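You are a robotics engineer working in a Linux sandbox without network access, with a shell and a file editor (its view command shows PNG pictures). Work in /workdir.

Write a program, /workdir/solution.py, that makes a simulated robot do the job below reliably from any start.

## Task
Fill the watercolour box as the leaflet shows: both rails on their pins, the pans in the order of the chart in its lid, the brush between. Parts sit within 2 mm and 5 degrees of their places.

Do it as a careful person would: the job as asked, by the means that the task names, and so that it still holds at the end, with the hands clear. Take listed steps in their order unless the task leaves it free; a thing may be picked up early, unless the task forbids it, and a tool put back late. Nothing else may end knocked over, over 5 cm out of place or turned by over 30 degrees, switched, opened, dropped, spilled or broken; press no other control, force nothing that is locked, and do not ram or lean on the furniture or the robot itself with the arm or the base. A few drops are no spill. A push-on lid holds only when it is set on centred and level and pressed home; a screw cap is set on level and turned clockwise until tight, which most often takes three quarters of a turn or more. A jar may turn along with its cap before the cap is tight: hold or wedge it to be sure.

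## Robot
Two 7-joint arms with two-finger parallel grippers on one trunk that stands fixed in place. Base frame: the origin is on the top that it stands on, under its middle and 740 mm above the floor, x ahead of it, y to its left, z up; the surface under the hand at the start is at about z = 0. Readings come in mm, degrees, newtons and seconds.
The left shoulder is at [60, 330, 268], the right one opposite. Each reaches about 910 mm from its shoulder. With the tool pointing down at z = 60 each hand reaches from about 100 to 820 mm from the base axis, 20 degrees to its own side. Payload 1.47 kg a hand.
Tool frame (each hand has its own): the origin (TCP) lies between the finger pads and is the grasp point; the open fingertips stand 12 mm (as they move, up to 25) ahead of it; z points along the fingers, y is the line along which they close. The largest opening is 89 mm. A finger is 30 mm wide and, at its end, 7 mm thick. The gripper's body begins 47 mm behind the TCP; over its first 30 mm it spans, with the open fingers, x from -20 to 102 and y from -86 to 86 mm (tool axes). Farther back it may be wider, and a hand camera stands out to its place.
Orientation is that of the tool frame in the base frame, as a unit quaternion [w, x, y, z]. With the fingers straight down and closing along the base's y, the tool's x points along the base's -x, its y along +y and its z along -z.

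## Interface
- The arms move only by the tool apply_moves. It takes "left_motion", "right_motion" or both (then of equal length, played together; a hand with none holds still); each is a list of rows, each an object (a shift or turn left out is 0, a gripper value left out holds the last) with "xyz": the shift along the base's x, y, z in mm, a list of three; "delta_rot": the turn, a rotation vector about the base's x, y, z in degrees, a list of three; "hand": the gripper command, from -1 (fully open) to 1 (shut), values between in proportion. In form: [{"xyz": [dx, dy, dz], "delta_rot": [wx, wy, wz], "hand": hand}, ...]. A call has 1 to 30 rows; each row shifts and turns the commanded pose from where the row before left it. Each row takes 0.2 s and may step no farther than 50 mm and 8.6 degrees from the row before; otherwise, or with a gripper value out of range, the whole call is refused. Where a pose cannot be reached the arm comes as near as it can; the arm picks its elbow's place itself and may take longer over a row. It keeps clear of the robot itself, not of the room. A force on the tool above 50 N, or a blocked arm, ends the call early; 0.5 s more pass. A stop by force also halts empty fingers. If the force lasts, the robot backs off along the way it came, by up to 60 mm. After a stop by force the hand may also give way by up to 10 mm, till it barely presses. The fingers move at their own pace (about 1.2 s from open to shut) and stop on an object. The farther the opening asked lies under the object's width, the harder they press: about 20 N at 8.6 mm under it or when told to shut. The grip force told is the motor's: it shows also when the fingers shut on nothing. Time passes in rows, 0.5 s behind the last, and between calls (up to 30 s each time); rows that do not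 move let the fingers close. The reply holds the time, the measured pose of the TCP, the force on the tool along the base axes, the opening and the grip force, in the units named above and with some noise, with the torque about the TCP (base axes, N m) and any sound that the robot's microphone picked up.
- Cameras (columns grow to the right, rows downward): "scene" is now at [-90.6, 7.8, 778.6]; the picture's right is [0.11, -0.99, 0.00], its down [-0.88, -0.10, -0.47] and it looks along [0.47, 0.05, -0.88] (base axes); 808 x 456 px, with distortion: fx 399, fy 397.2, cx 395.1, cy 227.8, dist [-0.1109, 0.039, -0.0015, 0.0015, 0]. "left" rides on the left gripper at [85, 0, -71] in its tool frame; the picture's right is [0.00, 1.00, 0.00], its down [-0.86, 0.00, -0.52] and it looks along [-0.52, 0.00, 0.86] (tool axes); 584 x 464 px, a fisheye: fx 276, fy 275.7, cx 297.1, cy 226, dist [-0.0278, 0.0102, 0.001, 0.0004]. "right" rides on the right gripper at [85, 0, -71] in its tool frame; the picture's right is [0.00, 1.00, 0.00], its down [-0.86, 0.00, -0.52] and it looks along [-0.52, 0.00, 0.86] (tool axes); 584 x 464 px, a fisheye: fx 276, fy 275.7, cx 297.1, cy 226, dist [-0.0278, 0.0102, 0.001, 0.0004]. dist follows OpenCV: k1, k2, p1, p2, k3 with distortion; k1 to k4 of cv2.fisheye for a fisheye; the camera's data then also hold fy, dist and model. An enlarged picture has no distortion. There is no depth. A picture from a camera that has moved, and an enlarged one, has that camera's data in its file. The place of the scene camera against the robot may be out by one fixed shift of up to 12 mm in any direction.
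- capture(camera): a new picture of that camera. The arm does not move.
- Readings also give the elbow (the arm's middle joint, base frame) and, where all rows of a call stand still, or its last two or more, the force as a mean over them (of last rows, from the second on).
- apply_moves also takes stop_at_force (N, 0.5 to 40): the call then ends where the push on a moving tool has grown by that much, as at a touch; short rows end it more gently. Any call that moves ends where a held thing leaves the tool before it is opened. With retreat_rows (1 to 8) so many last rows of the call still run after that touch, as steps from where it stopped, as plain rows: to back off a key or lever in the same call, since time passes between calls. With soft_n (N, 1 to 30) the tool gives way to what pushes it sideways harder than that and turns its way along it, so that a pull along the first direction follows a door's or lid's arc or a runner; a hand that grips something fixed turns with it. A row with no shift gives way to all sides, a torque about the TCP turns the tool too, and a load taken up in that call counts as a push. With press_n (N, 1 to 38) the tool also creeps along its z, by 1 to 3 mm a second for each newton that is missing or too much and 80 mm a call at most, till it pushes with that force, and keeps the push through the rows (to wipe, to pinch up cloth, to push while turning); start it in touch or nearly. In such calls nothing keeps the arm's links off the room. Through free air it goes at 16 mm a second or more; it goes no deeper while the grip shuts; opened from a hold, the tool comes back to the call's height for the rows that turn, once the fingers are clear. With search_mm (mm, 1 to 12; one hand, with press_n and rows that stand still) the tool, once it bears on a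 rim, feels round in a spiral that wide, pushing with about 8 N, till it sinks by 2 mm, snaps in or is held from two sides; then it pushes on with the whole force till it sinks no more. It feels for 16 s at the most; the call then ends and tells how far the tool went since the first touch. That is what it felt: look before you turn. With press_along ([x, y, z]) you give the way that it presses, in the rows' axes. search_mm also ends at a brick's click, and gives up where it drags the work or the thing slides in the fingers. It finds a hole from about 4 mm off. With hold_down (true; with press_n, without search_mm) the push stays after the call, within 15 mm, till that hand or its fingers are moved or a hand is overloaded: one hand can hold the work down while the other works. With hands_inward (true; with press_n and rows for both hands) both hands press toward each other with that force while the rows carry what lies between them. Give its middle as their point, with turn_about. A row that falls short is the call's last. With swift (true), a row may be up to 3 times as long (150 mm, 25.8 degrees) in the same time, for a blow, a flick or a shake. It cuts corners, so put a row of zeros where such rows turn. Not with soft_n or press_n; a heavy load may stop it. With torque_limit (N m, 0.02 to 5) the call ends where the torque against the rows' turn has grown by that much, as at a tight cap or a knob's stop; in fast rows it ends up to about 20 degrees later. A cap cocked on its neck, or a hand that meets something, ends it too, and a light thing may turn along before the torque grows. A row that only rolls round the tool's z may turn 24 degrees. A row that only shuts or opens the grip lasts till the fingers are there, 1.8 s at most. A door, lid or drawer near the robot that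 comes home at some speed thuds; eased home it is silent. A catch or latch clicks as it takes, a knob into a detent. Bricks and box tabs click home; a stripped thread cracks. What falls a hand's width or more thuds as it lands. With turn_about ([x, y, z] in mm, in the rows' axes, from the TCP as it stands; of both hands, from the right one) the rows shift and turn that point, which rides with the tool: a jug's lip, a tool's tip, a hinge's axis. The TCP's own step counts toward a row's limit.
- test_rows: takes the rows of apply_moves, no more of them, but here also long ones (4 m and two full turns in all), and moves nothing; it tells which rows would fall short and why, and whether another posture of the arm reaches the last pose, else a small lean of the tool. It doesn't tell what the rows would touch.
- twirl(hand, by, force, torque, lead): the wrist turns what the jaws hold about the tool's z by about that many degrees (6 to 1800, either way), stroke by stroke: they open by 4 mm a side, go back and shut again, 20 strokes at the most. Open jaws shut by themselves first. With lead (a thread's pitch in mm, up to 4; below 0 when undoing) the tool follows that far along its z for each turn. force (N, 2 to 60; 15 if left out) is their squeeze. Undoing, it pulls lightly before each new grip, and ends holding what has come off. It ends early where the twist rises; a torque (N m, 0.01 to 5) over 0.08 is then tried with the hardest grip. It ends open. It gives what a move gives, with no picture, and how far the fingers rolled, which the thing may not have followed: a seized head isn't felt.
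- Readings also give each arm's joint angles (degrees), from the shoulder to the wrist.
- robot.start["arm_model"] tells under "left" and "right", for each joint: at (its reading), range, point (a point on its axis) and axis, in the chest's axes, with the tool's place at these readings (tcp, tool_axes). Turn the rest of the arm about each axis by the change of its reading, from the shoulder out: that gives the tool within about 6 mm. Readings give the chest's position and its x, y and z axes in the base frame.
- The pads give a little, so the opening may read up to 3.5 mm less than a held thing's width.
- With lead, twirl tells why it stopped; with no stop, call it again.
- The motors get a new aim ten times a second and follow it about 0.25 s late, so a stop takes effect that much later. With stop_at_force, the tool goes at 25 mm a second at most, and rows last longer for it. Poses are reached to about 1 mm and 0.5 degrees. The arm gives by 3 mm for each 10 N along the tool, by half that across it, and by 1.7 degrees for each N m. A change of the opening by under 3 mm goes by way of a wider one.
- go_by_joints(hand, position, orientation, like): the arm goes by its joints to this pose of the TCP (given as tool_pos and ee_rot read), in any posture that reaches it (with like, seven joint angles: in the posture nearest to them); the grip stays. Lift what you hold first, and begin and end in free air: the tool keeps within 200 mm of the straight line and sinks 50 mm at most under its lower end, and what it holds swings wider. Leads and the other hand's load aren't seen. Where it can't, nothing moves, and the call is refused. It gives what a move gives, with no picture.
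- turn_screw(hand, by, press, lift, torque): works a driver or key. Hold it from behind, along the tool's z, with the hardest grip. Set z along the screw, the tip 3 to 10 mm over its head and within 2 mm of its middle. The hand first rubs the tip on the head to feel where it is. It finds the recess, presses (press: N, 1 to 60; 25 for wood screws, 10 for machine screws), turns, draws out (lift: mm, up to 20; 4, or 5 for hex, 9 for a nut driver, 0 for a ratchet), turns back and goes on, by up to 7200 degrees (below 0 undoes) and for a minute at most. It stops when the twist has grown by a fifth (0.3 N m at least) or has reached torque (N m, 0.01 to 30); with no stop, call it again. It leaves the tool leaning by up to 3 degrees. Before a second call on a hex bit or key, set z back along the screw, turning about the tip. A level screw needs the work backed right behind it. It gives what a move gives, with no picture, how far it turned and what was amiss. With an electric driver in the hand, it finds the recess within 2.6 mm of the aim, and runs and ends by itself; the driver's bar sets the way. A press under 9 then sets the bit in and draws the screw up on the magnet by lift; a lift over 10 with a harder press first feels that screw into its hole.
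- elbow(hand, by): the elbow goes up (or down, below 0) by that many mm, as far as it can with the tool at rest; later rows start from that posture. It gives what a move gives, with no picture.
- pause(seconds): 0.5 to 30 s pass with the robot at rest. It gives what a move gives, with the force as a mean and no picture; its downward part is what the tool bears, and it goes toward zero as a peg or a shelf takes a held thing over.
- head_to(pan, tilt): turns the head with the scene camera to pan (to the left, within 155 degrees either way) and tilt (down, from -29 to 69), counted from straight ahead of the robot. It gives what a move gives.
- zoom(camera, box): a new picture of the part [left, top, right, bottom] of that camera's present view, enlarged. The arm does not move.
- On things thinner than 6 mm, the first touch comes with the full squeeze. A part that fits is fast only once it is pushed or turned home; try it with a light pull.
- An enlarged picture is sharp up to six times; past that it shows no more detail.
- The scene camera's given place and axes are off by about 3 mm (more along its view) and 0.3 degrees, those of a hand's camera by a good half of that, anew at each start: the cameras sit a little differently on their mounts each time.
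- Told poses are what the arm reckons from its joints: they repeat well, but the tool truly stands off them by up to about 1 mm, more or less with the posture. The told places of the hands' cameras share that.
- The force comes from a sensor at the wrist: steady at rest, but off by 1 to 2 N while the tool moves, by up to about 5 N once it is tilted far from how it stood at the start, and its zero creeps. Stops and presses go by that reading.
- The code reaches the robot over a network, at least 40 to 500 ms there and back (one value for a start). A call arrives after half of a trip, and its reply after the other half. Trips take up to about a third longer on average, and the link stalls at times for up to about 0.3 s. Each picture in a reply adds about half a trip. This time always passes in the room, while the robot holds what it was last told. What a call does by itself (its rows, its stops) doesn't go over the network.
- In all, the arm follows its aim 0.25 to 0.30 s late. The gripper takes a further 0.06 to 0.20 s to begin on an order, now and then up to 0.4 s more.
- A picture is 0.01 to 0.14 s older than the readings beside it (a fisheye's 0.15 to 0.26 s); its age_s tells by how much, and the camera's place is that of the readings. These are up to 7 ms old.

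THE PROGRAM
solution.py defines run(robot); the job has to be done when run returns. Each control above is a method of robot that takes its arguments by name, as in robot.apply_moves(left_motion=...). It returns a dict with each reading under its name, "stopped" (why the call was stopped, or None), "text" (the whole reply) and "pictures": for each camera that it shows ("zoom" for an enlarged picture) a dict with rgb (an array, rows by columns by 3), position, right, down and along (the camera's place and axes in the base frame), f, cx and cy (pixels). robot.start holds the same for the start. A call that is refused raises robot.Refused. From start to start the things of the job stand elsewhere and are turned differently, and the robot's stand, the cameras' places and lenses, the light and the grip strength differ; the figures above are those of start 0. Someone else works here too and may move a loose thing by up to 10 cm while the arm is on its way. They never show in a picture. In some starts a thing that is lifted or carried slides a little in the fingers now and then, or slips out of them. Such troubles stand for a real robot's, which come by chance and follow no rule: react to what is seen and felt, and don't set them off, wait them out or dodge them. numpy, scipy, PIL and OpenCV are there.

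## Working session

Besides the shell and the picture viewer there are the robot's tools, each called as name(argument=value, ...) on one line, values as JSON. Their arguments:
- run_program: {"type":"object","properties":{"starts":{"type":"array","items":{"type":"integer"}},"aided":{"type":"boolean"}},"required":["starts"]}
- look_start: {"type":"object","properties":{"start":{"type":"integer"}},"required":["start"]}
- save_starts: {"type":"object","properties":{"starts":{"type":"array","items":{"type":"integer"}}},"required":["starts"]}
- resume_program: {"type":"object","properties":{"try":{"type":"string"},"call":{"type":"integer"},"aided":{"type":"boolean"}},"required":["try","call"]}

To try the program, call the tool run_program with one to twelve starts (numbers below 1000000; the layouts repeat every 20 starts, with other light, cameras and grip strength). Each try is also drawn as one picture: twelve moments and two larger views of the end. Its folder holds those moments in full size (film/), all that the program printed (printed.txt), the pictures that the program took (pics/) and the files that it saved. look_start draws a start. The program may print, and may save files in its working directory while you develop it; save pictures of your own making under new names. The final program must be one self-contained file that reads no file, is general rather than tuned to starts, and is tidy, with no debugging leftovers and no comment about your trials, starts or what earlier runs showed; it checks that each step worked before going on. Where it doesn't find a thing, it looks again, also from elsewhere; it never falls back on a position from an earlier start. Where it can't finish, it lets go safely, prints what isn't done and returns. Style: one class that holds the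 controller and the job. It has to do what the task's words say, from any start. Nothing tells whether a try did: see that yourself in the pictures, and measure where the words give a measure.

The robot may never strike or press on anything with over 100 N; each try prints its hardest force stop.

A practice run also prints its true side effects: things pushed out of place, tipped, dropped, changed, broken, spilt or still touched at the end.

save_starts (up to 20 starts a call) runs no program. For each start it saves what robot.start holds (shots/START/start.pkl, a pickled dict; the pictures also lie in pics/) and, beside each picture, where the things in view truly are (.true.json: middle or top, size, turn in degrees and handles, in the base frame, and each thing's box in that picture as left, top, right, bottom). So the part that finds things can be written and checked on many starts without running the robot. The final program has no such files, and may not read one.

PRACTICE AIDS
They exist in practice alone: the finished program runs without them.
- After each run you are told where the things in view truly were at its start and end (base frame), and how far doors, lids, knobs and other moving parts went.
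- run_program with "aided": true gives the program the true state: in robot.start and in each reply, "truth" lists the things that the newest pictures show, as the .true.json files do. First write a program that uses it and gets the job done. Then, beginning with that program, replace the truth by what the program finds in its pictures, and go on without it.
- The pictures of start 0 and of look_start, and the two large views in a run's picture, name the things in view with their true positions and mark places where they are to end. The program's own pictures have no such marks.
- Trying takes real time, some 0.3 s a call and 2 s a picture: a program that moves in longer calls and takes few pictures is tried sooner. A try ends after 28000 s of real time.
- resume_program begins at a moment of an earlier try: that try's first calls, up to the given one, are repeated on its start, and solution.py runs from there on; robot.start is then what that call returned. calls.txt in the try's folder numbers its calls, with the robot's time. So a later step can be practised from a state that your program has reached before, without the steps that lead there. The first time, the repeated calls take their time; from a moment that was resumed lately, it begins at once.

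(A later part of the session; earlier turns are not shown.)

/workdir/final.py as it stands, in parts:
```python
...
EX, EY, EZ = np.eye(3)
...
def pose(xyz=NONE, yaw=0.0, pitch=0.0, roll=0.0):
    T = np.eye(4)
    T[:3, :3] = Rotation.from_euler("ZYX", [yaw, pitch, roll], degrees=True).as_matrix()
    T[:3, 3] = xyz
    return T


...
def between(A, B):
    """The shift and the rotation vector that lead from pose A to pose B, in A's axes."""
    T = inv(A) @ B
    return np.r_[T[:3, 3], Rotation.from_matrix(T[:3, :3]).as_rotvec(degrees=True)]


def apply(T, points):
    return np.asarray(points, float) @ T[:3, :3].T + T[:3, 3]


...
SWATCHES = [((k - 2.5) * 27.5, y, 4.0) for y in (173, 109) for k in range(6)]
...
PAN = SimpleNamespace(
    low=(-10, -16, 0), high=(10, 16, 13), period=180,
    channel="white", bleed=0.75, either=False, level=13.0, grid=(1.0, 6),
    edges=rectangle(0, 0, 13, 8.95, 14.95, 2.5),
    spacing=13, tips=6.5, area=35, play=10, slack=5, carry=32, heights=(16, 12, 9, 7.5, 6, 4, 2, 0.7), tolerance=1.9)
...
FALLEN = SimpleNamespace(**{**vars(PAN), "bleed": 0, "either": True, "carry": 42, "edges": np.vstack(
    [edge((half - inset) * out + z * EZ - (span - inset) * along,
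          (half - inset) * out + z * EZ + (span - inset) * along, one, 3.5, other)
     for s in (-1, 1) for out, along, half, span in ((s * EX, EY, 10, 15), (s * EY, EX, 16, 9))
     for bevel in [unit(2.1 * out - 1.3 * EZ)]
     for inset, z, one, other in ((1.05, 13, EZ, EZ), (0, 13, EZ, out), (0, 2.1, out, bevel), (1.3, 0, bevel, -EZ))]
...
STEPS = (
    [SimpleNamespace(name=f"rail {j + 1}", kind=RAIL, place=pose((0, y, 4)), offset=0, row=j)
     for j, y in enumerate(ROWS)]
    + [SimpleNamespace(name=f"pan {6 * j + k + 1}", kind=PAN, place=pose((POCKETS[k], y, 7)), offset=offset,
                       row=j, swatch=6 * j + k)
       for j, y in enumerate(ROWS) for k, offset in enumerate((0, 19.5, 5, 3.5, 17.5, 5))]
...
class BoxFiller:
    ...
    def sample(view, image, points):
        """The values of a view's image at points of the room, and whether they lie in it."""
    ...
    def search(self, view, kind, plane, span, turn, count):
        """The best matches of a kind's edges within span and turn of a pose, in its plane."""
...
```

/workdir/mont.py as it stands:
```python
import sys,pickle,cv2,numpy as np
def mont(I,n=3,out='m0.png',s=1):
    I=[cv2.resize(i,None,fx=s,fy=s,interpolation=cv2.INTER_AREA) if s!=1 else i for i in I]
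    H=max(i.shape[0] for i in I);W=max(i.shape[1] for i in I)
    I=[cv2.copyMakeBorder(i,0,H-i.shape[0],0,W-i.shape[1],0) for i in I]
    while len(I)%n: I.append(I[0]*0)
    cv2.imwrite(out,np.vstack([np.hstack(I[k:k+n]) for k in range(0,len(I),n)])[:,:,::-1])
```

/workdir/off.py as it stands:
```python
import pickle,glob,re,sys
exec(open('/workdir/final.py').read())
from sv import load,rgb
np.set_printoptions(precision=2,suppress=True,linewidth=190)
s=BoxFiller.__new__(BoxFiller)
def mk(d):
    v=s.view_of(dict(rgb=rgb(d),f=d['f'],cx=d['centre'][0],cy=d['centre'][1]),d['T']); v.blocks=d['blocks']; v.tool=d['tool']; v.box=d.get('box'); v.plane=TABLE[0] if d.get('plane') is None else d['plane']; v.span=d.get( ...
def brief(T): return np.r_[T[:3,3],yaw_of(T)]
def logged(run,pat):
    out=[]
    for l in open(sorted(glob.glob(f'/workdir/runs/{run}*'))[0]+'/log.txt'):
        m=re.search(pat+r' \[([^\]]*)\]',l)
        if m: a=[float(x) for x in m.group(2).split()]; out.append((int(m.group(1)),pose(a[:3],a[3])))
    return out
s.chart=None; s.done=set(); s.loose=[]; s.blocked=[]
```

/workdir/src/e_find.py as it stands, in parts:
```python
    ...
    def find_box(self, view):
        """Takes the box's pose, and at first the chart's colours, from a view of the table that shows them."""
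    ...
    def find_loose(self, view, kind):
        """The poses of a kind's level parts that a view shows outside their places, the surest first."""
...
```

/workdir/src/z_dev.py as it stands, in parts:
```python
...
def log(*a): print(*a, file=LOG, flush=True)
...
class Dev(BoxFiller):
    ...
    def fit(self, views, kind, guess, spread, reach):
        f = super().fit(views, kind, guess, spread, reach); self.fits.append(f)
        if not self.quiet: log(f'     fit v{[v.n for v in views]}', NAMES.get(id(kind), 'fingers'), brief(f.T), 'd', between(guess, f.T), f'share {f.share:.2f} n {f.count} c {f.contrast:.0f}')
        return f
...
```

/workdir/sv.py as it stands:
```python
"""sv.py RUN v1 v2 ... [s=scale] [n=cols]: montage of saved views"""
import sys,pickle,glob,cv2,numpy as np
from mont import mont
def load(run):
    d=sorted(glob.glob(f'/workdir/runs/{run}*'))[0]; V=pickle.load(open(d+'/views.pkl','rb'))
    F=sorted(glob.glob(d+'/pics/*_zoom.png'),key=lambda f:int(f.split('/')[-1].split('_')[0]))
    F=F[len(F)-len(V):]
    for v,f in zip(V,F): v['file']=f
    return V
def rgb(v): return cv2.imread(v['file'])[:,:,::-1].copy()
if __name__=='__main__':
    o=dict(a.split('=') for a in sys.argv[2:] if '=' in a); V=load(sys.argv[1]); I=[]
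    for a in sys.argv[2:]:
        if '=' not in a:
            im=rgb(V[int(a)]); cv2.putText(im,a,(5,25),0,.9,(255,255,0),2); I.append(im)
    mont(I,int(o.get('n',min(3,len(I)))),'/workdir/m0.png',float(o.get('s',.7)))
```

```bash
cd /workdir; for s in 1 5 10 3; do echo "=== $s"; grep -B9 -A14 TROUBLE runs/026_start$s/log.txt | grep -v "loose brush" | cut -c1-210 | head -50; done
```

```text
=== 1
   sits True
== done 2 last placed call 87 t 119
   box v16 True [273.94  61.42   9.93 -89.43] share 0.87 n 149 shift [2.36 0.42]
   loose pan 12 
   plan pan 1 left final cost 25 w 32+10 2s [310.01 275.37   0.   -82.9 ] tilt 0.0 grip [256. -12.  31. 109.  -0.   0.] goal [304. 120.   7. -89.] 0.0 [322. -41.  38. 131.  -0.   0.]
    grip 42.0 -> 42.5
     match v17 pan [309.23 276.36  -0.11 -82.28] d [-1.08 -0.65 -0.11 -0.   -0.04  0.62] share 1.00 n 32
     match v18 pan FAILED [309.23 276.36  -0.11 -82.28] [(0.0, 0), (0.0, 0), (0.0, 0)]
  TROUBLE 97 a thing is no longer where it was seen
== done 2 last trouble call 97 t 137
   box v19 True [273.95  61.42   9.92 -89.43] share 0.87 n 149 shift [2.36 0.42]
   loose pan 12 
   changes v19 v16 [(339, 270), (101, 315), (356, 340)]
   changes v19 v0 [(84, -330), (191, -330), (114, -304), (390, -94), (284, -12), (257, -9), (222, -7), (465, -6), (417, -1), (213, 16), (270, 28), (212, 36)]
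    grip 40.0 -> 39.4
   examine [339.5 270.   16.   -0. ] views [20, 21, 22] -> None [(0.42, 84), (0.4, 79), (0.39, 78)]
    grip 40.0 -> 39.4
   examine [356.  340.5  16.   -0. ] views [23, 24, 25] -> (array([356.6 , 344.22,   0.39, -81.72]), 1.5) [(0.99, 199), (0.99, 199), (0.99, 199)]
   plan pan 1 left final cost 22 w 32+10 4s [357.48 342.55   0.   -82.45] tilt 0.0 grip [298.   2.  31.  95.  -0.   0.] goal [304. 120.   7. -89.] 0.0 [322. -41.  38. 131.  -0.   0.]
    grip 42.0 -> 41.5
     match v26 pan [355.82 344.15  -0.26 -82.1 ] d [-1.81 -1.43 -0.26 -0.   -0.02  0.35] share 1.00 n 32
     match v27 pan [355.87 343.87   0.2  -82.06] d [ 0.28  0.01  0.47 -0.01 -0.01  0.04] share 1.00 n 32
=== 5
   plan rail 1 right final cost 29 w 39+13 2s [ 443.41 -174.54    0.    -88.37] tilt 0.0 grip [414.  22.  28.  70.  -0.   0.] goal [277.  24.   4. -88.] 0.0 [415.  59.  32.  33.  -0.   0.]
    grip 52.0 -> 52.5
     match v7 rail [ 443.32 -173.54    0.02  -88.48] d [-1.   -0.07  0.02 -0.02  0.05 -0.11] share 0.82 n 164
     match v8 rail [ 443.29 -173.36   -0.15  -88.46] d [-0.18 -0.03 -0.18 -0.08  0.03  0.02] share 0.88 n 175
    descend c40 left 0.26 [ 0.27 -0.08 -0.26  0.08 -0.08 -0.08] F [-0.21, -0.01, 0.0]
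    grip 30.5 -> 38.7
   STOPPED 43 stopped in row 6 (right hand): the held thing left the tool; the commanded pose is now the
    grip 42.0 -> 42.4
  TROUBLE 44 the part is not in the fingers
== done 0 last trouble call 44 t 69
   box v9 True [246.12  23.34   8.91 -88.49] share 0.85 n 145 shift [ 0.82 -1.3 ]
   loose rail 2 [(437, 257, -86), (403, -111, -83)]
   loose pan 11 
    grip 40.0 -> 40.3
   examine [ 403.6  -111.73    0.    -83.59] views [10, 11, 12] -> (array([ 400.52, -110.35,   13.61,  -83.14]), 1.1) [(0.99, 558), (0.99, 558), (0.99, 558)]
   plan rail 1 right final cost 24 w 39+13 2s [ 400.52 -110.35   13.61  -83.14] tilt 1.1 grip [402.  32.  41.  65.   1.   0.] goal [277.  24.   4. -88.] 0.0 [415.  59.  32.  33.  -0.   0.]
    grip 52.0 -> 52.5
     match v13 rail [ 399.82 -109.79   13.8   -83.11] d [-0.65 -0.63  0.18 -0.06 -0.06  0.03] share 0.90 n 180
     match v14 rail [ 399.93 -109.72   13.67  -83.09] d [-0.05  0.11 -0.12 -0.06 -0.1   0.02] share 0.91 n 182
    descend c74 left 0.03 [-0.09  0.37 -0.03 -0.02  0.12  0.1 ] F [-0.15, 0.05, 0.03]
    grip 30.5 -> 38.7
     match v15 box [246.33  24.55  -0.04 -88.54] d [-1.2   0.24 -0.04 -0.13 -0.14 -0.05] share 1.00 n 109
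--
    descend c639 left -0.14 [-0.04  0.64  0.14 -0.23 -0.26  0.28] F [0.42, 0.73, 0.75]
    grip 0.5 -> 9.1
     match v103 box [246.    23.14   0.2  -88.26] d [ 1.07  0.88  0.2   0.08 -0.01  0.  ] share 1.00 n 87
     fit v[103] brush [244.9   24.55  33.73 -88.35] d [-0.06  0.01  0.13 -0.   -0.05 -0.02] share 0.96 n 27 c 33
    descend c651 left 2.10 [ 0.09 -0.1  -2.1  -0.    0.16 -0.04] F [0.42, 0.87, 0.67]
    grip 12.5 -> 12.0
     match v104 box [246.09  23.15   0.14 -88.26] d [-0.01  0.09  0.14  0.06 -0.02 -0.  ] share 0.99 n 96
     fit v[104] brush [246.17  22.66  12.02 -88.14] d [ 0.5   0.06  0.02 -0.   -1.61  0.12] share 0.80 n 32 c 27
   sits False
  TROUBLE 654 brush does not sit in its place
== done 14 last trouble call 654 t 911
   box v105 True [246.39  23.18   8.39 -88.27] share 0.92 n 157 shift [ 1.43 -1.37]
    grip 40.0 -> 40.0
     match v109 box [245.59  24.23  -0.24 -88.27] d [-1.07 -0.77 -0.24 -0.13 -0.18 -0.01] share 1.00 n 124
   examine [246.  23.  12. -88.] views [106, 107, 108] -> (array([244.7 ,  23.82,  11.34, -88.13]), 0.7) [(0.78, 101), (0.78, 101), (0.78, 101)]
== done 15 last placed call 672 t 939
   box v110 True [245.39  24.21   8.52 -88.26] share 0.88 n 151 shift [ 0.63 -0.32]
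   review share 1.00 off 0.82 colour margin 0.10
=== 10
== done 3 last placed call 122 t 168
   box v22 True [303.58  70.7    4.48 -88.44] share 0.87 n 149 shift [ 2.91 -2.74]
   review share 1.00 off 0.74 colour margin 0.15
   loose pan 12 
   plan pan 2 right final cost 18 w 32+10 3s [346.29 -94.07   0.   -99.96] tilt 0.0 grip [356.  37.  31.  43.  -0.   0.] goal [333. 107.   7. -88.] 0.0 [499.  57.  38.  35.  -0.   0.]
    grip 42.0 -> 42.3
     match v23 pan [346.25 -95.05  -0.51 -99.72] d [ 0.97  0.13 -0.51  0.   -0.02  0.24] share 1.00 n 32
     match v24 pan FAILED [346.25 -95.05  -0.51 -99.72] [(0.0, 0)]
  TROUBLE 132 a thing is no longer where it was seen
== done 3 last trouble call 132 t 187
   box v25 True [303.55  70.7    4.49 -88.43] share 0.87 n 149 shift [ 2.91 -2.74]
   loose pan 12 
   changes v25 v22 [(348, -151)]
   changes v25 v0 [(381, -198), (348, -151), (401, -33), (425, -33), (495, -3), (288, 1), (314, 1), (450, 3), (245, 12), (351, 30), (243, 34), (300, 36)]
    grip 40.0 -> 40.0
   examine [ 348.5 -151.5   16.    -0. ] views [26, 27, 28] -> (array([ 352.33, -154.07,   -0.15, -101.55]), 3.7) [(0.77, 163), (0.8, 152), (0.77, 153)]
   plan pan 2 right final cost 28 w 32+10 5s [ 351.41 -152.11    0.     78.05] tilt 0.0 grip [ 355.   34.   31. -136.   -0.    0.] goal [333. 107.   7. -88.] 0.0 [499.  57.  38.  35.  -0.   0.]
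    grip 42.0 -> 42.3
     match v29 pan [ 352.29 -152.67   -0.63   78.49] d [-0.37 -0.98 -0.63 -0.01  0.02  0.44] share 1.00 n 32
     match v30 pan [ 352.1  -152.98   -0.37   78.46] d [-0.34  0.13  0.27 -0.01 -0.   -0.03] share 1.00 n 32
    descend c161 left 0.07 [-0.05  0.11 -0.07 -0.02 -0.16 -0.1 ] F [-0.01, -0.12, -0.38]
    grip 23.5 -> 31.9
--
   sits True
== done 12 last placed call 503 t 664
   box v85 True [303.04  69.99   4.4  -88.42] share 0.88 n 151 shift [ 2.13 -3.45]
   review share 1.00 off 1.14 colour margin 0.15
   loose pan 3 [(362, -209, -11), (161, 278, -85), (551, 207, -17)]
   plan pan 11 left RELOCATE cost 128 w 20+10 3s [161.88 278.66   0.   -85.67] tilt 0.0 grip [200. -13.  34.  17. -20.   0.] goal [310. 240.   0. -88.] 0.0 [354. -14.  34.  16. -20.   0.]
    grip 30.0 -> 29.9
     match v86 pan FAILED [161.88 278.66   0.   -85.67] [(0.34, 11), (0.41, 13), (0.06, 2)]
  TROUBLE 512 a thing is no longer where it was seen
== done 12 last trouble call 512 t 680
   box v87 True [303.05  69.99   4.35 -88.42] share 0.88 n 151 shift [ 2.13 -3.45]
   loose pan 3 [(362, -209, -11), (161, 278, -85), (551, 207, -17)]
   changes v87 v85 [(123, 310), (105, 318), (191, 324), (257, 399)]
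   changes v87 v0 [(380, -195), (396, -34), (426, -34), (335, 12), (243, 18), (489, 39), (275, 57), (333, 105), (275, 129), (333, 130), (215, 153), (428, 171)]
   examine [161.9  278.67   0.   -85.71] views [] -> None []
   examine [123.5 310.5  16.   -0. ] views [] -> None []
   examine [191. 324.  16.  -0.] views [] -> None []
   examine [105.5 318.   16.   -0. ] views [] -> None []
   plan pan 11 left RELOCATE cost 128 w 20+10 3s [161.9  278.67   0.   -85.71] tilt 0.0 grip [200. -13.  34.  17. -20.   0.] goal [310. 240.   0. -88.] 0.0 [354. -14.  34.  16. -20.   0.]
    grip 30.0 -> 29.9
     match v88 pan [161.91 278.51  -0.47 -85.52] d [ 0.16 -0.   -0.47 -0.02  0.01  0.18] share 1.00 n 32
     match v89 pan [161.89 278.59  -0.42 -85.53] d [-0.08 -0.02  0.05 -0.05 -0.   -0.01] share 1.00 n 32
=== 3
   plan pan 8 right final cost 27 w 32+10 2s [ 358.1   201.72    0.   -121.38] tilt 0.0 grip [590.  61.  31.  -2.   0.   0.] goal [244.  76.   7. -83.] 0.0 [430.  64.  38.  33.  -0.   0.]
    grip 42.0 -> 42.0
     match v59 pan [ 356.9   201.64   -0.37 -121.09] d [ 0.7  -0.98 -0.37  0.   -0.02  0.3 ] share 1.00 n 32
     match v60 pan [ 356.68  201.59   -0.24 -121.17] d [ 0.15 -0.17  0.13  0.   -0.02 -0.08] share 1.00 n 32
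    descend c356 left 0.15 [-0.26  0.17 -0.15 -0.1  -0.06  0.17] F [-0.14, 0.04, 0.27]
    grip 23.5 -> 31.9
     match v61 box [276.48  44.69  -0.01 -82.99] d [ 0.08 -2.21 -0.01  0.34 -0.04  0.23] share 1.00 n 81
     fit v[62] rail [246.82  41.42   4.02 -83.12] d [-0.38  0.66  0.02  0.03  0.03 -0.13] share 0.90 n 38 c 42
     fit v[62] pan [244.02  57.53  27.94 -82.38] d [  2.7   -0.12  -4.39  -0.08 -18.1    0.46] share 1.00 n 32 c 154
  TROUBLE 362 the part has slid too far in the fingers
    descend c373 left 0.92 [-0.67 -0.13 -0.92 -0.    0.    0.  ] F [-0.29, 0.12, 0.07]
    grip 37.0 -> 37.2
== done 9 last trouble call 375 t 563
   box v63 True [276.51  44.7    3.48 -83.22] share 0.94 n 160 shift [-2.46  5.82]
   loose pan 6 
   changes v63 v58 [(191, -330), (98, -316), (120, -307), (147, 19)]
   changes v63 v0 [(191, -330), (98, -313), (120, -306), (368, -118), (456, -45), (236, -30), (267, -28), (314, -10), (423, 7), (218, 12), (270, 13), (147, 19)]
    grip 40.0 -> 40.4
   examine [149.67  19.84   0.   -83.15] views [64, 65, 66] -> (array([150.82,  18.52,  -0.45,  97.56]), 4.9) [(0.78, 162), (0.78, 162), (0.76, 159)]
   plan pan 8 right final cost 18 w 32+10 5s [149.67  19.84   0.   -83.15] tilt 0.0 grip [343.  74.  31.  22.  -0.   0.] goal [242.  76.   7. -83.] 0.0 [428.  65.  38.  32.  -0.   0.]
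    grip 42.0 -> 42.0
     match v67 pan [150.36  19.5   -0.23 -82.97] d [ 0.41  0.64 -0.23  0.   -0.02  0.17] share 1.00 n 32
     match v68 pan [150.23  19.58   0.05 -82.96] d [-0.09 -0.11  0.29  0.01 -0.03  0.02] share 1.00 n 32
--
    descend c492 left 0.39 [-0.2   0.72 -0.39 -0.16 -0.01 -0.09] F [-0.41, 0.0, 0.19]
    grip 37.0 -> 37.2
     fit v[83] pan [248.35  29.77   7.1  -82.82] d [-0.03  0.    0.01  0.18 -0.15  0.13] share 1.00 n 32 c 170
   sits True
== done 12 last placed call 495 t 753
   box v84 True [276.53  44.79   3.36 -83.22] share 0.96 n 165 shift [-2.59  5.91]
   review share 1.00 off 1.10 colour margin 0.10
   loose pan 3 [(370, -137, -69), (162, 228, 62), (548, 189, -17)]
  TROUBLE 499 no hand reaches pan 11
== done 12 last trouble call 499 t 763
   box v85 True [276.57  44.8    3.36 -83.22] share 0.96 n 165 shift [-2.59  5.91]
   loose pan 3 [(370, -137, -69), (162, 228, 62), (548, 190, -17)]
   changes v85 v84 []
   changes v85 v0 [(368, -118), (353, -57), (237, -28), (269, -28), (314, -10), (423, 7), (248, 28), (410, 34), (305, 63), (300, 82), (240, 99), (300, 106)]
    grip 40.0 -> 40.0
   examine [353. -57.  16.  -0.] views [86, 87, 88] -> None [(0.55, 118), (0.61, 104), (0.53, 109)]
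    grip 40.0 -> 40.0
   examine [ 368.  -118.5   16.    -0. ] views [89, 90, 91] -> None [(0.75, 173), (0.74, 166), (0.74, 166)]
    grip 40.0 -> 40.0
   examine [435.5 165.   16.   -0. ] views [92, 93, 94] -> None [(0.46, 84), (0.38, 93), (0.39, 83)]
    grip 40.0 -> 40.0
   examine [465.5 220.5  16.   -0. ] views [95, 96, 97] -> None [(0.32, 61), (0.25, 64), (0.27, 58)]
  TROUBLE 546 no hand reaches pan 11
== done 12 last trouble call 546 t 896
   box v98 True [276.5   44.79   3.42 -83.22] share 0.95 n 163 shift [-2.59  5.91]
   loose pan 3 [(370, -137, -69), (162, 228, 62), (548, 190, -17)]
```

```bash
cd /workdir; head -c 600 shots/7/pics/*scene*.true.json; python3 - <<'E'
from off import *
import json
d=load('026_start6')[19]; v=mk(d); s.chart=None; s.find_box(v)
print(v.grey)
def raw(view,T):
    x, y = np.meshgrid(np.linspace(-5, 5, 7), np.linspace(-10, 10, 11))
    return np.median(s.sample(view, view.rgb, apply(T, np.stack([x, y, 0 * x], -1)))[0],(0,1))
for k in range(12): print(k,raw(v,s.box@pose(SWATCHES[k])))
s.done={x.name for x in STEPS[:2]}
for T in s.find_loose(v,PAN): print(brief(T),raw(v,T@pose(13*EZ)))
E
python3 sv.py 026_start10 86 88 89 26 27 28 s=.6 n=3
```

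```text
{"time_s": 0.0, "things": [{"name": "watercolour box", "centre": [275.0, 69.0, 10.0], "size": [190.0, 134.0, 20.0], "yaw": -96.0, "tilt": 0, "foot_top_z": [0.0, 20.0], "box": [353, 212, 433, 273]}, {"name": "pan rail", "centre": [435.0, 263.0, 4.0], "size": [172.0, 39.0, 8.0], "yaw": -90.0, "tilt": 0, "foot_top_z": [0.0, 8.0], "box": [311, 175, 369, 195]}, {"name": "pan rail", "centre": [473.0, -165.0, 4.0], "size": [172.0, 39.0, 8.0], "yaw": -100.0, "tilt": 0, "foot_top_z": [0.0, 8.0], "box": [453, 182, 513, 210]}, {"name": "yellow paint pan", "centre": [276.0, 278.0, 7.0], "size": [20.0, 32.[149. 152. 159.]
0 [245.5  228.    37.97]
1 [248.91 137.62  47.72]
2 [218.62  47.54  50.05]
3 [251.8  144.4  208.64]
4 [127.    57.51 177.56]
5 [ 45.85  75.87 225.75]
6 [ 32.97 184.37 197.92]
7 [ 73.29 149.9   57.73]
8 [239.12 214.06 160.82]
9 [126.92  74.88  56.91]
10 [154.16 159.16 170.44]
11 [46.38 48.96 56.97]
[208.78 -81.33   0.   -31.17] [ 59.09  86.84 233.13]
[ 177.13 -157.57    0.    -91.98] [205.12  58.51  62.86]
[ 298.18 -147.95    0.     74.5 ] [ 44.2  172.33 186.53]
[296.87 267.84   0.   -56.49] [119.    62.36 164.94]
[378.51 -97.45   0.   -27.71] [241.3  132.26  57.34]
[354.37 240.31   0.    83.13] [ 74.51 140.97  64.68]
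[ 279.25 -208.17    0.     55.4 ] [47.48 49.99 58.01]
[149.98   0.03   0.    -5.59] [254.41 239.05  76.35]
[321.82 -85.84   0.    72.09] [122.82  79.48  66.3 ]
[145.09  90.12   0.   -34.09] [244.69 138.06 199.07]
[232.75 222.34   0.   -88.  ] [223.77 199.34 149.94]
[174.21 275.29   0.    50.38] [139.   143.5  155.15]
[548.85 191.57   0.   -17.18] [143.47 143.71 149.27]
```

View /workdir/m0.png

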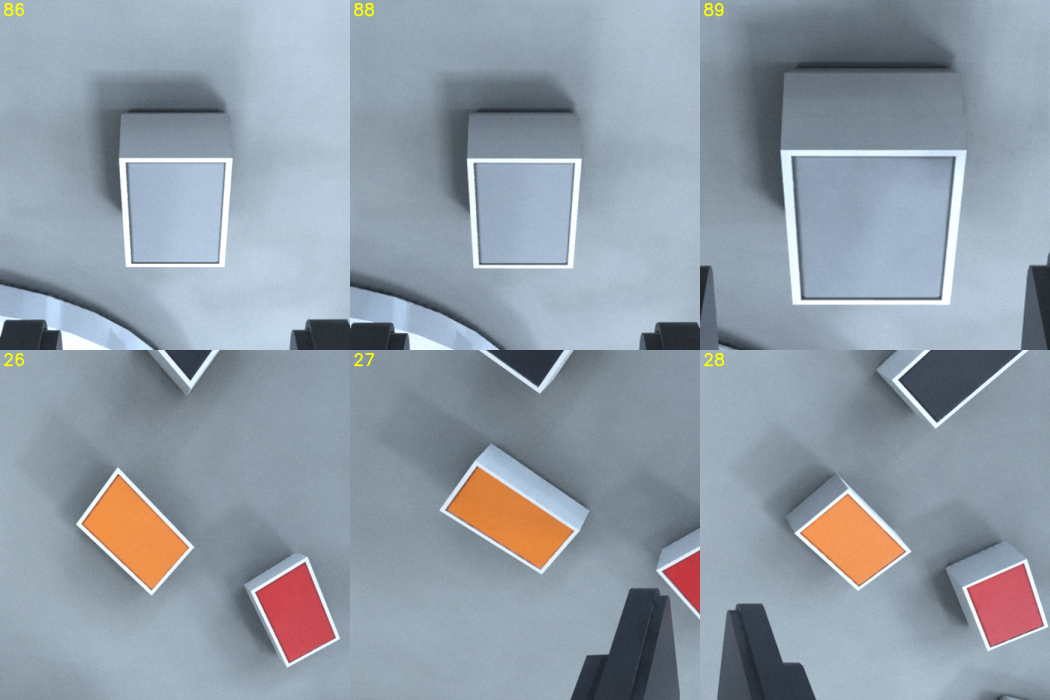

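```bash
cd /workdir; python3 - <<'E'
from off import *
import json
for k in range(20):
    J=json.load(open(glob.glob(f'shots/{k}/pics/*scene*.true.json')[0]))['things']
    out=[]
    for t in J:
        if 'paint' in t['name']:
            m=np.array(t['centre'][:2]); 
            for sh in ((60,330),(60,-330)):
                r=norm(m-sh)
                if r<175:
                    b=np.degrees(np.arctan2(*(m-sh)[::-1]))
                    out.append(f"{t['name'].split()[0]} {m} r{r:.0f} rel{(t['yaw']-b+90)%180-90:.0f}")
    print(k,out)
V=load('026_start10'); v=mk(V[86]); g=pose((161.88,278.66,0),-85.67)
for T in s.search(v,PAN,g,(14,14),12,6)+[g]:
    f=s.fit([v],PAN,T,(3,3,1,.2,.2,3),2.5); print(between(g,T),between(g,f.T),f.share,f.count)
vs=[mk(V[k]) for k in (26,27,28)]
g=pose((352.1,-152.98,-.37),78.46)
for v in vs:
    f=s.fit([v],PAN,g,(3,3,.1,.2,.2,3),2.5); print('single',between(g,f.T),f.share,f.count)
f=s.fit(vs,FALLEN,g,(3,3,3,8,8,8),2.5); print(between(g,f.T),f.share,f.count)
f=s.fit(vs,FALLEN,g,(3,3,3,8,8,8),1); print(between(g,f.T),f.share,f.count)
f=s.fit(vs,PAN,g,(3,3,3,8,8,8),2.5); print(between(g,f.T),f.share,f.count)
E
```

```text
0 []
1 ['beige [184. 225.] r162 rel-42', 'grey [120. 216.] r129 rel-59']
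2 ['grey [147. 272.] r105 rel-32']
3 ['grey [163. 229.] r144 rel-73']
4 []
5 ['grey [ 99. 218.] r119 rel-53']
6 ['yellow [164. 200.] r166 rel11', 'grey [175. 275.] r127 rel76']
7 ['pink [202. 234.] r171 rel-59', 'grey [126. 268.] r91 rel-12']
8 []
9 ['grey [118. 206.] r137 rel-7']
10 ['pink [174. 209.] r166 rel-48', 'grey [162. 278.] r114 rel-59']
11 ['grey [139. 253.] r110 rel-36']
12 ['yellow [230. 321.] r170 rel34', 'pink [129. 191.] r155 rel-37']
13 ['pink [163. 227.] r146 rel-42']
14 ['yellow [176. 260.] r135 rel-28', 'pink [155. 186.] r173 rel-37', 'grey [118. 247.] r101 rel-74']
15 ['grey [223. 287.] r169 rel-64']
16 ['grey [181. 218.] r165 rel89']
17 ['grey [158. 212.] r153 rel-30']
18 ['pink [180. 217.] r165 rel-64']
19 ['pink [137. 184.] r165 rel-44', 'grey [213. 288.] r159 rel65']
[-6. 14.  0.  0.  0.  6.] [-4.32 13.64  0.02  0.   -0.01  3.94] 0.34375 11
[ -8.   1.   0.   0.   0. -12.] [-5.65  0.62 -0.16  0.02  0.04 -4.05] 0.40625 13
[10. 14.  0.  0.  0. -6.] [ 9.91 13.18  0.09  0.   -0.   -6.03] 0.0625 2
[ 14.   7.   0.   0.   0. -12.] [ 16.69   6.43   0.09   0.     0.   -12.19] 0.03125 1
[ 5. -1.  0.  0.  0.  0.] [ 5.    0.36 -0.31  0.01  0.    0.15] 0.3125 10
[ 14. -14.   0.   0.   0. -12.] [ 16.97 -14.8    0.05  -0.     0.    -7.32] 0.0625 2
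[0. 0. 0. 0. 0. 0.] [ 0.39 -0.08 -0.66 -0.06  0.    0.14] 1.0 32
single [-0.14 -0.54 -0.03 -0.01  0.01 -0.16] 1.0 32
single [ 0.49 -0.44 -0.01 -0.    0.07 -0.18] 1.0 32
single [-0.78 -0.15 -0.02 -0.05  0.02 -0.21] 1.0 32
[-1.05 -1.13  1.05 -3.17  3.75 -0.25] 0.6547085201793722 146
[-1.02 -0.47  0.22  0.03  3.74 -0.03] 0.7219730941704036 161
[-0.22 -0.61  0.68 -0.32  0.67 -0.28] 0.7916666666666666 76
```

```bash
cd /workdir; cat tum2.py tum3.py; ls runs | tr '\n' ' '
```

```text
from off import *
import time
from tum import draw
def shell(cz,cx):
    P=[]
    for out, along, half, span in ((EX, EY, 10, 15), (EY, EX, 16, 9)):
        for s_ in (-1, 1):
            o=s_*out; bevel=unit(cz*o-cx*EZ)
            for inset,z,one,other in ((1.05,13,EZ,EZ),(0,13,EZ,o),(0,cz,o,bevel),(cx,0,bevel,-EZ)):
                P.append(edge((half-inset)*o+z*EZ-(span-inset)*along,(half-inset)*o+z*EZ+(span-inset)*along,one,3.5,face=other))
    P+=[edge((10*a,16*b,cz+.5),(10*a,16*b,12.5),a*EX,3.5,face=b*EY) for a in (-1,1) for b in (-1,1)]
    return SimpleNamespace(low=PAN.low,high=PAN.high,channel='white',bleed=0,blank=True,edges=np.vstack(P))
FALLEN=shell(2.1,1.3)
def tumble(self, views, spot, count=20):
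    reach, size = 30, 26
    x, y = np.meshgrid(*[np.arange(-reach - size, reach + size + 1)] * 2)
    middle = np.r_[spot[:2], 18]
    shifts = np.array(list(itertools.product(range(-18, 19), range(-18, 19), range(-12, 17, 2))))
    sights = []
    for view in views:
        image, inside = self.sample(view, cv2.GaussianBlur(view.white, (0, 0), 2), middle + np.dstack([x, y, 0 * x]))
        slope = np.tensordot((1j, 1), np.gradient(image), 1)
        lines = slope ** 2 / (np.abs(slope) ** 2 + C2) * inside
        slant = view.T[:3, 3] - middle
        flat = np.array([1, 1j, -(slant[0] + 1j * slant[1]) / slant[2]])
        at = np.clip(np.round(np.c_[(shifts @ flat).imag, (shifts @ flat).real]).astype(int) + reach, 0, 2 * reach)
        sights.append((view, cv2.GaussianBlur(np.dstack([lines.real, lines.imag]).astype(np.float32), (0, 0), BL), flat, at@(2*reach+1,1)))
    found = []; kind=FALLEN
    for k, spin in itertools.product(range(180), range(0, 180, 15)):
            T = pose(middle, 137.5 * k, np.degrees(np.arccos(1 - k / 89.5))) @ pose(-6.5 * EZ, spin)
            score = 0
            for view, lines, flat, at in sights:
                pieces = self.facing(kind, apply(inv(T), view.T[:3, 3]))
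                spots, half = (apply(T, pieces[:, :3]) - middle) @ flat, pieces[:, 3:6] @ T[:3, :3].T @ flat
                stencil = np.zeros((2 * size + 1, 2 * size + 1), np.complex64)
                np.add.at(stencil, (np.round(spots.imag).astype(int) + size, np.round(spots.real).astype(int) + size), -half ** 2 / (np.abs(half) + 1e-6))
                score = score + cv2.matchTemplate(lines, np.dstack([stencil.real, stencil.imag]), cv2.TM_CCORR).ravel()[at]
            score = np.where(corners(T, kind.low, kind.high)[:, 2].min() + shifts[:, 2] > -4, score, 0)
            found.append((score.max(), pose(shifts[score.argmax()]) @ T))
    return sorted(found, key=lambda f: -f[0])[:count]
C2=9; BL=0.8
def cases():
    for run in ('023','024','025'):
        V=load(run); D=pickle.load(open(glob.glob(f'runs/{run}*')[0]+'/spots.pkl','rb'))
        for spot,n in D['spots']:
            views=[mk(V[i]) for i in n]
            for v in views: v.blocks=v.blocks+[(D['box']@st.place,st.kind.low,st.kind.high) for st in STEPS[2:4]]
            yield (run,n[0]),spot,views,D['box']
if __name__=='__main__':
    R0=pickle.load(open('tum.pkl','rb'))
    inv_=[(views,R0[key][1]@pose(13*EZ)@twist([0,0,0,180,0,0])@pose(-2*EZ)) for key,spot,views,box in cases() if key in (('023',3),('023',6),('023',12),('025',9),('025',12),('025',15),('025',21))]
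    for cz in (1.5,2,2.5,3):
        print(cz,[round(float(np.mean([s.fit(v,shell(cz,cx),T,(3,3,3,8,8,8),2).share for v,T in inv_])),2) for cx in (.6,.9,1.2,1.5,2)])
from tum2 import *
from mont import mont
I=[];R={}
for key,spot,views,box in cases():
    t=time.time(); c=tumble(s,views,spot); t1=time.time()-t
    fits=[(s.fit(views,FALLEN,T@flip,(3,3,3,8,8,8),2.5),sc,i,j) for i,(sc,T) in enumerate(c) for j,flip in enumerate((pose(),twist([0,0,13,180,0,0])))]
    fits.sort(key=lambda f:-f[0].count*f[0].share)
    f,sc,i,j=fits[0]; R[key]=f.T
    same=lambda g: norm(apply(g.T,6.5*EZ)-apply(f.T,6.5*EZ))<1.5 and g.T[:3,2]@f.T[:3,2]>.99
    first=min(x[2] for x in fits if same(x[0])); nsame=sum(same(x[0]) for x in fits); rival=next((x[0] for x in fits if not same(x[0])),f)
    print(key,f'{t1:.0f}+{time.time()-t-t1:.0f}s first {first} same {nsame} sc {sc:.0f} top {c[0][0]:.0f}',apply(f.T,6.5*EZ),f'tilt {np.degrees(np.arccos(f.T[2,2])):.0f} share {f.share:.2f} n {f.count} rival {rival.share:.2f} {rival.count}')
    I.append(draw(views[1],FALLEN,f.T)[100:484,100:484])
mont(I,7,'m0.png',.62); pickle.dump(R,open('tum3.pkl','wb'))
002_start1 003_start0 004_start0 005_start0 006_start0 007_start0 008_start0 008_start1 008_start12 008_start5 008_start7 009_start0 010_start0 011_start5 012_start5 013_start12 013_start18 013_start4 013_start7 014_start0 015_start0 016_start1 016_start2 017_start1 017_start2 017_start3 017_start5 018_start1 018_start10 018_start3 018_start5 018_start6 018_start7 018_start8 018_start9 019_start0 019_start2 019_start8 020_start0 021_start2 022_start8 023_start0 024_start2 025_start8 026_start1 026_start10 026_start3 026_start5 026_start6 026_start7 
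```

```bash
cd /workdir; cat > col.py <<'E'
from off import *
import json,os
def raw(view,T):
    x, y = np.meshgrid(np.linspace(-5, 5, 7), np.linspace(-10, 10, 11))
    return np.median(s.sample(view, view.rgb, apply(T, np.stack([x, y, 0 * x], -1)))[0],(0,1))
D=[]
for r in sorted(glob.glob('runs/018*')+glob.glob('runs/026*')+glob.glob('runs/019*')):
    r=r.split('/')[1]
    try: V=load(r)
    except Exception as e: continue
    heads=[k for k,d in enumerate(V) if d['T'][2,3]>600]
    v=mk(V[heads[0]]); s.chart=None; s.done=set()
    if not s.find_box(v): continue
    chart=np.array([raw(v,s.box@pose(a)) for a in SWATCHES]); g0=v.grey
    J=[t for t in json.load(open(glob.glob(f"shots/{int(r.split('start')[1])%20}/pics/*scene*.true.json")[0]))['things'] if 'paint' in t['name']]
    order='yellow orange red pink purple blue teal green beige brown grey black'.split()
    for T in s.find_loose(v,PAN):
        t=min(J,key=lambda t:norm(t['centre'][:2]-T[:2,3]))
        if norm(t['centre'][:2]-T[:2,3])<18: D.append((r,order.index(t['name'].split()[0]),raw(v,T@pose(13*EZ)),v.grey,chart,g0))
    if '026' in r:
        v=mk(V[heads[-1]]); s.find_box(v)
        for st in STEPS[2:14]:
            f=s.fit([v],PAN,s.box@st.place,(2,2,.3,.3,.3,3),2)
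            if f.contrast>60: D.append((r+'s',st.swatch,raw(v,f.T@pose(13*EZ)),v.grey,chart,g0))
        if r.endswith('start6'): D.append((r+'y',0,raw(v,pose((150,0,13),-5.6)),v.grey,chart,g0))
pickle.dump(D,open('col.pkl','wb')); print(len(D))
E
python3 col.py; python3 - <<'E'
import pickle,numpy as np
from numpy.linalg import norm
D=pickle.load(open('/workdir/col.pkl','rb'))
for off in (12,40,80,150,400):
  for k in (0,.4,.6,.8):
    R=[]
    for r,i,c,g,ch,g0 in D:
        o=np.log((c+off)/(g+off))-np.log((ch+off)/(g0+off)); u=norm(o-k*o.mean(1,keepdims=True),axis=1)
        R.append((u[i],np.delete(u,i).min(),i,r))
    a=np.array([x[:2] for x in R]); w=np.argsort(-a[:,0]/a[:,1])[:3]
    print(off,k,'max true %.2f min false %.2f'%(a[:,0].max(),a[:,1].min()),[(round(a[j,0]/a[j,1],2).item(),R[j][2],R[j][3]) for j in w])
E
```

```text
258
12 0 max true 0.65 min false 0.41 [(0.9599999785423279, 0, '026_start6y'), (0.7200000286102295, 0, '019_start8'), (0.7200000286102295, 0, '019_start2')]
12 0.4 max true 0.56 min false 0.36 [(1.0399999618530273, 0, '026_start6y'), (0.800000011920929, 0, '018_start6'), (0.800000011920929, 0, '019_start8')]
12 0.6 max true 0.52 min false 0.34 [(1.1200000047683716, 0, '026_start6y'), (0.8399999737739563, 0, '018_start6'), (0.8299999833106995, 0, '019_start8')]
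12 0.8 max true 0.50 min false 0.29 [(1.2000000476837158, 0, '026_start6y'), (0.8700000047683716, 0, '018_start6'), (0.8600000143051147, 0, '019_start8')]
40 0 max true 0.44 min false 0.36 [(0.800000011920929, 0, '026_start6y'), (0.5600000023841858, 0, '018_start6'), (0.550000011920929, 0, '026_start6')]
40 0.4 max true 0.37 min false 0.32 [(0.8700000047683716, 0, '026_start6y'), (0.6200000047683716, 0, '018_start6'), (0.6100000143051147, 0, '026_start6')]
40 0.6 max true 0.35 min false 0.30 [(0.9300000071525574, 0, '026_start6y'), (0.6499999761581421, 0, '018_start6'), (0.6399999856948853, 0, '026_start6')]
40 0.8 max true 0.33 min false 0.23 [(0.9900000095367432, 0, '026_start6y'), (0.6700000166893005, 0, '018_start6'), (0.6600000262260437, 0, '026_start6')]
80 0 max true 0.30 min false 0.28 [(0.6899999976158142, 0, '026_start6y'), (0.4699999988079071, 0, '026_start5'), (0.46000000834465027, 2, '019_start0')]
80 0.4 max true 0.25 min false 0.27 [(0.7300000190734863, 0, '026_start6y'), (0.5199999809265137, 0, '026_start5'), (0.5099999904632568, 0, '018_start6')]
80 0.6 max true 0.23 min false 0.25 [(0.7699999809265137, 0, '026_start6y'), (0.5400000214576721, 0, '026_start5'), (0.5400000214576721, 0, '018_start6')]
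80 0.8 max true 0.22 min false 0.17 [(0.800000011920929, 0, '026_start6y'), (0.5600000023841858, 0, '026_start5'), (0.550000011920929, 0, '018_start6')]
150 0 max true 0.20 min false 0.20 [(0.6100000143051147, 0, '026_start6y'), (0.5099999904632568, 2, '019_start0'), (0.47999998927116394, 2, '026_start1')]
150 0.4 max true 0.16 min false 0.20 [(0.6000000238418579, 0, '026_start6y'), (0.4699999988079071, 0, '026_start5'), (0.46000000834465027, 2, '026_start1')]
150 0.6 max true 0.15 min false 0.20 [(0.6200000047683716, 0, '026_start6y'), (0.47999998927116394, 0, '026_start5'), (0.4699999988079071, 0, '018_start5')]
150 0.8 max true 0.14 min false 0.12 [(0.6399999856948853, 0, '026_start6y'), (0.49000000953674316, 0, '026_start5'), (0.47999998927116394, 0, '018_start5')]
400 0 max true 0.09 min false 0.10 [(0.5799999833106995, 2, '019_start0'), (0.5299999713897705, 2, '026_start1'), (0.5199999809265137, 0, '026_start6y')]
400 0.4 max true 0.07 min false 0.10 [(0.5099999904632568, 2, '019_start0'), (0.5, 2, '026_start1'), (0.5, 2, '018_start1')]
400 0.6 max true 0.06 min false 0.09 [(0.49000000953674316, 2, '026_start1'), (0.49000000953674316, 2, '019_start0'), (0.49000000953674316, 2, '018_start1')]
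400 0.8 max true 0.06 min false 0.06 [(0.49000000953674316, 2, '026_start1'), (0.47999998927116394, 2, '018_start1'), (0.47999998927116394, 2, '019_start0')]
```

```bash
cd /workdir; python3 - <<'E'
import pickle,numpy as np
from numpy.linalg import norm
D=pickle.load(open('/workdir/col.pkl','rb'))
for name,f in (('lin',lambda c,g:c/g),('abs',lambda c,g:c/g*g.mean()/150),('off250',lambda c,g:np.log((c+250)/(g+250))*2.7)):
  for k in (.3,.45,.6,.7):
    R=[]
    for r,i,c,g,ch,g0 in D:
        o=f(c,g)-f(ch,g0); u=norm(o-k*o.mean(1,keepdims=True),axis=1)
        R.append((u[i],np.delete(u,i).min(),i,r))
    a=np.array([x[:2] for x in R]); w=np.argsort(-a[:,0]/a[:,1])[:3]
    print(name,k,'max true %.2f min false %.2f'%(a[:,0].max(),a[:,1].min()),[('%.2f'%(a[j,0]/a[j,1]),R[j][2],R[j][3]) for j in w])
print(sorted({round(float(d[3].mean())) for d in D}))
E
grep -h "examine" runs/026_*/log.txt | grep -v "views \[\]" | awk '{print}' | cut -c1-170 | sort -u -k2,3 | head -40
```

```text
lin 0.3 max true 0.23 min false 0.37 [('0.62', 2, '019_start0'), ('0.56', 2, '026_start1'), ('0.55', 2, '018_start1')]
lin 0.45 max true 0.22 min false 0.35 [('0.60', 2, '019_start0'), ('0.55', 2, '026_start1'), ('0.54', 2, '018_start1')]
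lin 0.6 max true 0.22 min false 0.32 [('0.58', 2, '019_start0'), ('0.54', 2, '026_start1'), ('0.54', 2, '018_start1')]
lin 0.7 max true 0.22 min false 0.27 [('0.57', 2, '019_start0'), ('0.54', 2, '026_start1'), ('0.53', 2, '018_start1')]
abs 0.3 max true 0.28 min false 0.36 [('0.62', 2, '019_start0'), ('0.56', 2, '026_start1'), ('0.55', 2, '018_start1')]
abs 0.45 max true 0.27 min false 0.34 [('0.60', 2, '019_start0'), ('0.55', 2, '026_start1'), ('0.54', 2, '018_start1')]
abs 0.6 max true 0.26 min false 0.31 [('0.58', 2, '019_start0'), ('0.54', 2, '026_start1'), ('0.54', 2, '018_start1')]
abs 0.7 max true 0.25 min false 0.28 [('0.57', 2, '019_start0'), ('0.54', 2, '026_start1'), ('0.53', 2, '018_start1')]
off250 0.3 max true 0.30 min false 0.39 [('0.52', 0, '026_start6y'), ('0.50', 2, '019_start0'), ('0.49', 2, '026_start1')]
off250 0.45 max true 0.27 min false 0.38 [('0.52', 0, '026_start6y'), ('0.48', 2, '026_start1'), ('0.48', 2, '019_start0')]
off250 0.6 max true 0.25 min false 0.37 [('0.52', 0, '026_start6y'), ('0.48', 2, '026_start1'), ('0.47', 2, '018_start1')]
off250 0.7 max true 0.24 min false 0.35 [('0.52', 0, '026_start6y'), ('0.47', 2, '026_start1'), ('0.47', 2, '018_start1')]
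[131, 133, 134, 137, 138, 139, 140, 141, 142, 144, 146, 147, 153, 183]
   examine [ 348.5 -151.5   16.    -0. ] views [26, 27, 28] -> (array([ 352.33, -154.07,   -0.15, -101.55]), 3.7) [(0.77, 163), (0.8, 152), (0.77, 153)]
   examine [ 366.5 -118.5   16.    -0. ] views [125, 126, 127] -> None [(0.46, 98), (0.41, 86), (0.4, 83)]
   examine [ 368.  -118.5   16.    -0. ] views [89, 90, 91] -> None [(0.75, 173), (0.74, 166), (0.74, 166)]
   examine [ 403.6  -111.73    0.    -83.59] views [10, 11, 12] -> (array([ 400.52, -110.35,   13.61,  -83.14]), 1.1) [(0.99, 558), (0.99, 558), (0.99, 558)]
   examine [116.   6.  16.  -0.] views [97, 98, 99] -> None [(0.17, 38), (0.17, 32), (0.17, 31)]
   examine [117.5   0.   16.   -0. ] views [84, 85, 86] -> None [(0.18, 36), (0.14, 32), (0.14, 31)]
   examine [147.5   0.   16.   -0. ] views [20, 21, 22] -> None [(0.67, 150), (0.69, 138), (0.64, 147)]
   examine [149.67  19.84   0.   -83.15] views [64, 65, 66] -> (array([150.82,  18.52,  -0.45,  97.56]), 4.9) [(0.78, 162), (0.78, 162), (0.76, 159)]
   examine [180.5  25.5  16.   -0. ] views [78, 79, 80] -> None [(0.54, 119), (0.51, 123), (0.59, 101)]
   examine [180.5  27.   16.   -0. ] views [104, 105, 106] -> None [(0.49, 118), (0.55, 98), (0.47, 111)]
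   examine [180.5  28.5  16.   -0. ] views [91, 92, 93] -> None [(0.5, 119), (0.48, 110), (0.46, 111)]
   examine [246.  23.  12. -88.] views [106, 107, 108] -> (array([244.7 ,  23.82,  11.34, -88.13]), 0.7) [(0.78, 101), (0.78, 101), (0.78, 101)]
   examine [270.5 -39.   16.   -0. ] views [81, 82, 83] -> None [(0.59, 127), (0.54, 120), (0.51, 105)]
   examine [272. -39.  16.  -0.] views [107, 108, 109] -> None [(0.59, 120), (0.56, 123), (0.55, 113)]
   examine [273.5 -39.   16.   -0. ] views [94, 95, 96] -> None [(0.37, 80), (0.34, 81), (0.34, 76)]
   examine [281.  -40.5  16.   -0. ] views [120, 121, 122] -> None [(0.39, 81), (0.36, 85), (0.34, 81)]
   examine [339.5 270.   16.   -0. ] views [20, 21, 22] -> None [(0.42, 84), (0.4, 79), (0.39, 78)]
   examine [348.5 -58.5  16.   -0. ] views [99, 100, 101] -> None [(0.53, 108), (0.51, 109), (0.55, 97)]
   examine [350.  -58.5  16.   -0. ] views [177, 178, 179] -> None [(0.54, 110), (0.53, 92), (0.47, 104)]
   examine [353. -57.  16.  -0.] views [86, 87, 88] -> None [(0.55, 118), (0.61, 104), (0.53, 109)]
   examine [354.5 -57.   16.   -0. ] views [151, 152, 153] -> None [(0.58, 120), (0.55, 123), (0.58, 104)]
   examine [356.  340.5  16.   -0. ] views [23, 24, 25] -> (array([356.6 , 344.22,   0.39, -81.72]), 1.5) [(0.99, 199), (0.99, 199), (0.99, 199)]
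   examine [398. -99.  16.  -0.] views [23, 24, 25] -> None [(0.9, 200), (0.89, 199), (0.88, 197)]
   examine [419.  160.5  16.   -0. ] views [113, 114, 115] -> None [(0.46, 88), (0.44, 88), (0.43, 87)]
   examine [420.5 160.5  16.   -0. ] views [87, 88, 89] -> None [(0.5, 98), (0.46, 93), (0.47, 83)]
   examine [422.  160.5  16.   -0. ] views [165, 166, 167] -> None [(0.47, 91), (0.46, 88), (0.43, 87)]
   examine [435.5 165.   16.   -0. ] views [92, 93, 94] -> None [(0.46, 84), (0.38, 93), (0.39, 83)]
   examine [440. -72.  16.  -0.] views [26, 27, 28] -> None [(0.38, 84), (0.39, 80), (0.36, 87)]
   examine [449.  -46.5  16.   -0. ] views [105, 106, 107] -> None [(0.39, 94), (0.44, 78), (0.43, 76)]
   examine [450.5 -46.5  16.   -0. ] views [115, 116, 117] -> None [(0.41, 92), (0.41, 91), (0.46, 81)]
   examine [455. -45.  16.  -0.] views [141, 142, 143] -> None [(0.47, 83), (0.44, 87), (0.42, 85)]
   examine [456.5 -45.   16.   -0. ] views [167, 168, 169] -> None [(0.44, 89), (0.44, 88), (0.44, 87)]
   examine [464. 252.  16.  -0.] views [134, 135, 136] -> None [(0.26, 65), (0.24, 60), (0.24, 54)]
   examine [465.5 220.5  16.   -0. ] views [95, 96, 97] -> None [(0.32, 61), (0.25, 64), (0.27, 58)]
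   examine [465.5 223.5  16.   -0. ] views [147, 148, 149] -> None [(0.24, 61), (0.24, 59), (0.23, 56)]
   examine [465.5 226.5  16.   -0. ] views [199, 200, 201] -> None [(0.27, 69), (0.28, 66), (0.26, 65)]
   examine [465.5 228.   16.   -0. ] views [121, 122, 123] -> None [(0.29, 68), (0.24, 59), (0.23, 59)]
```

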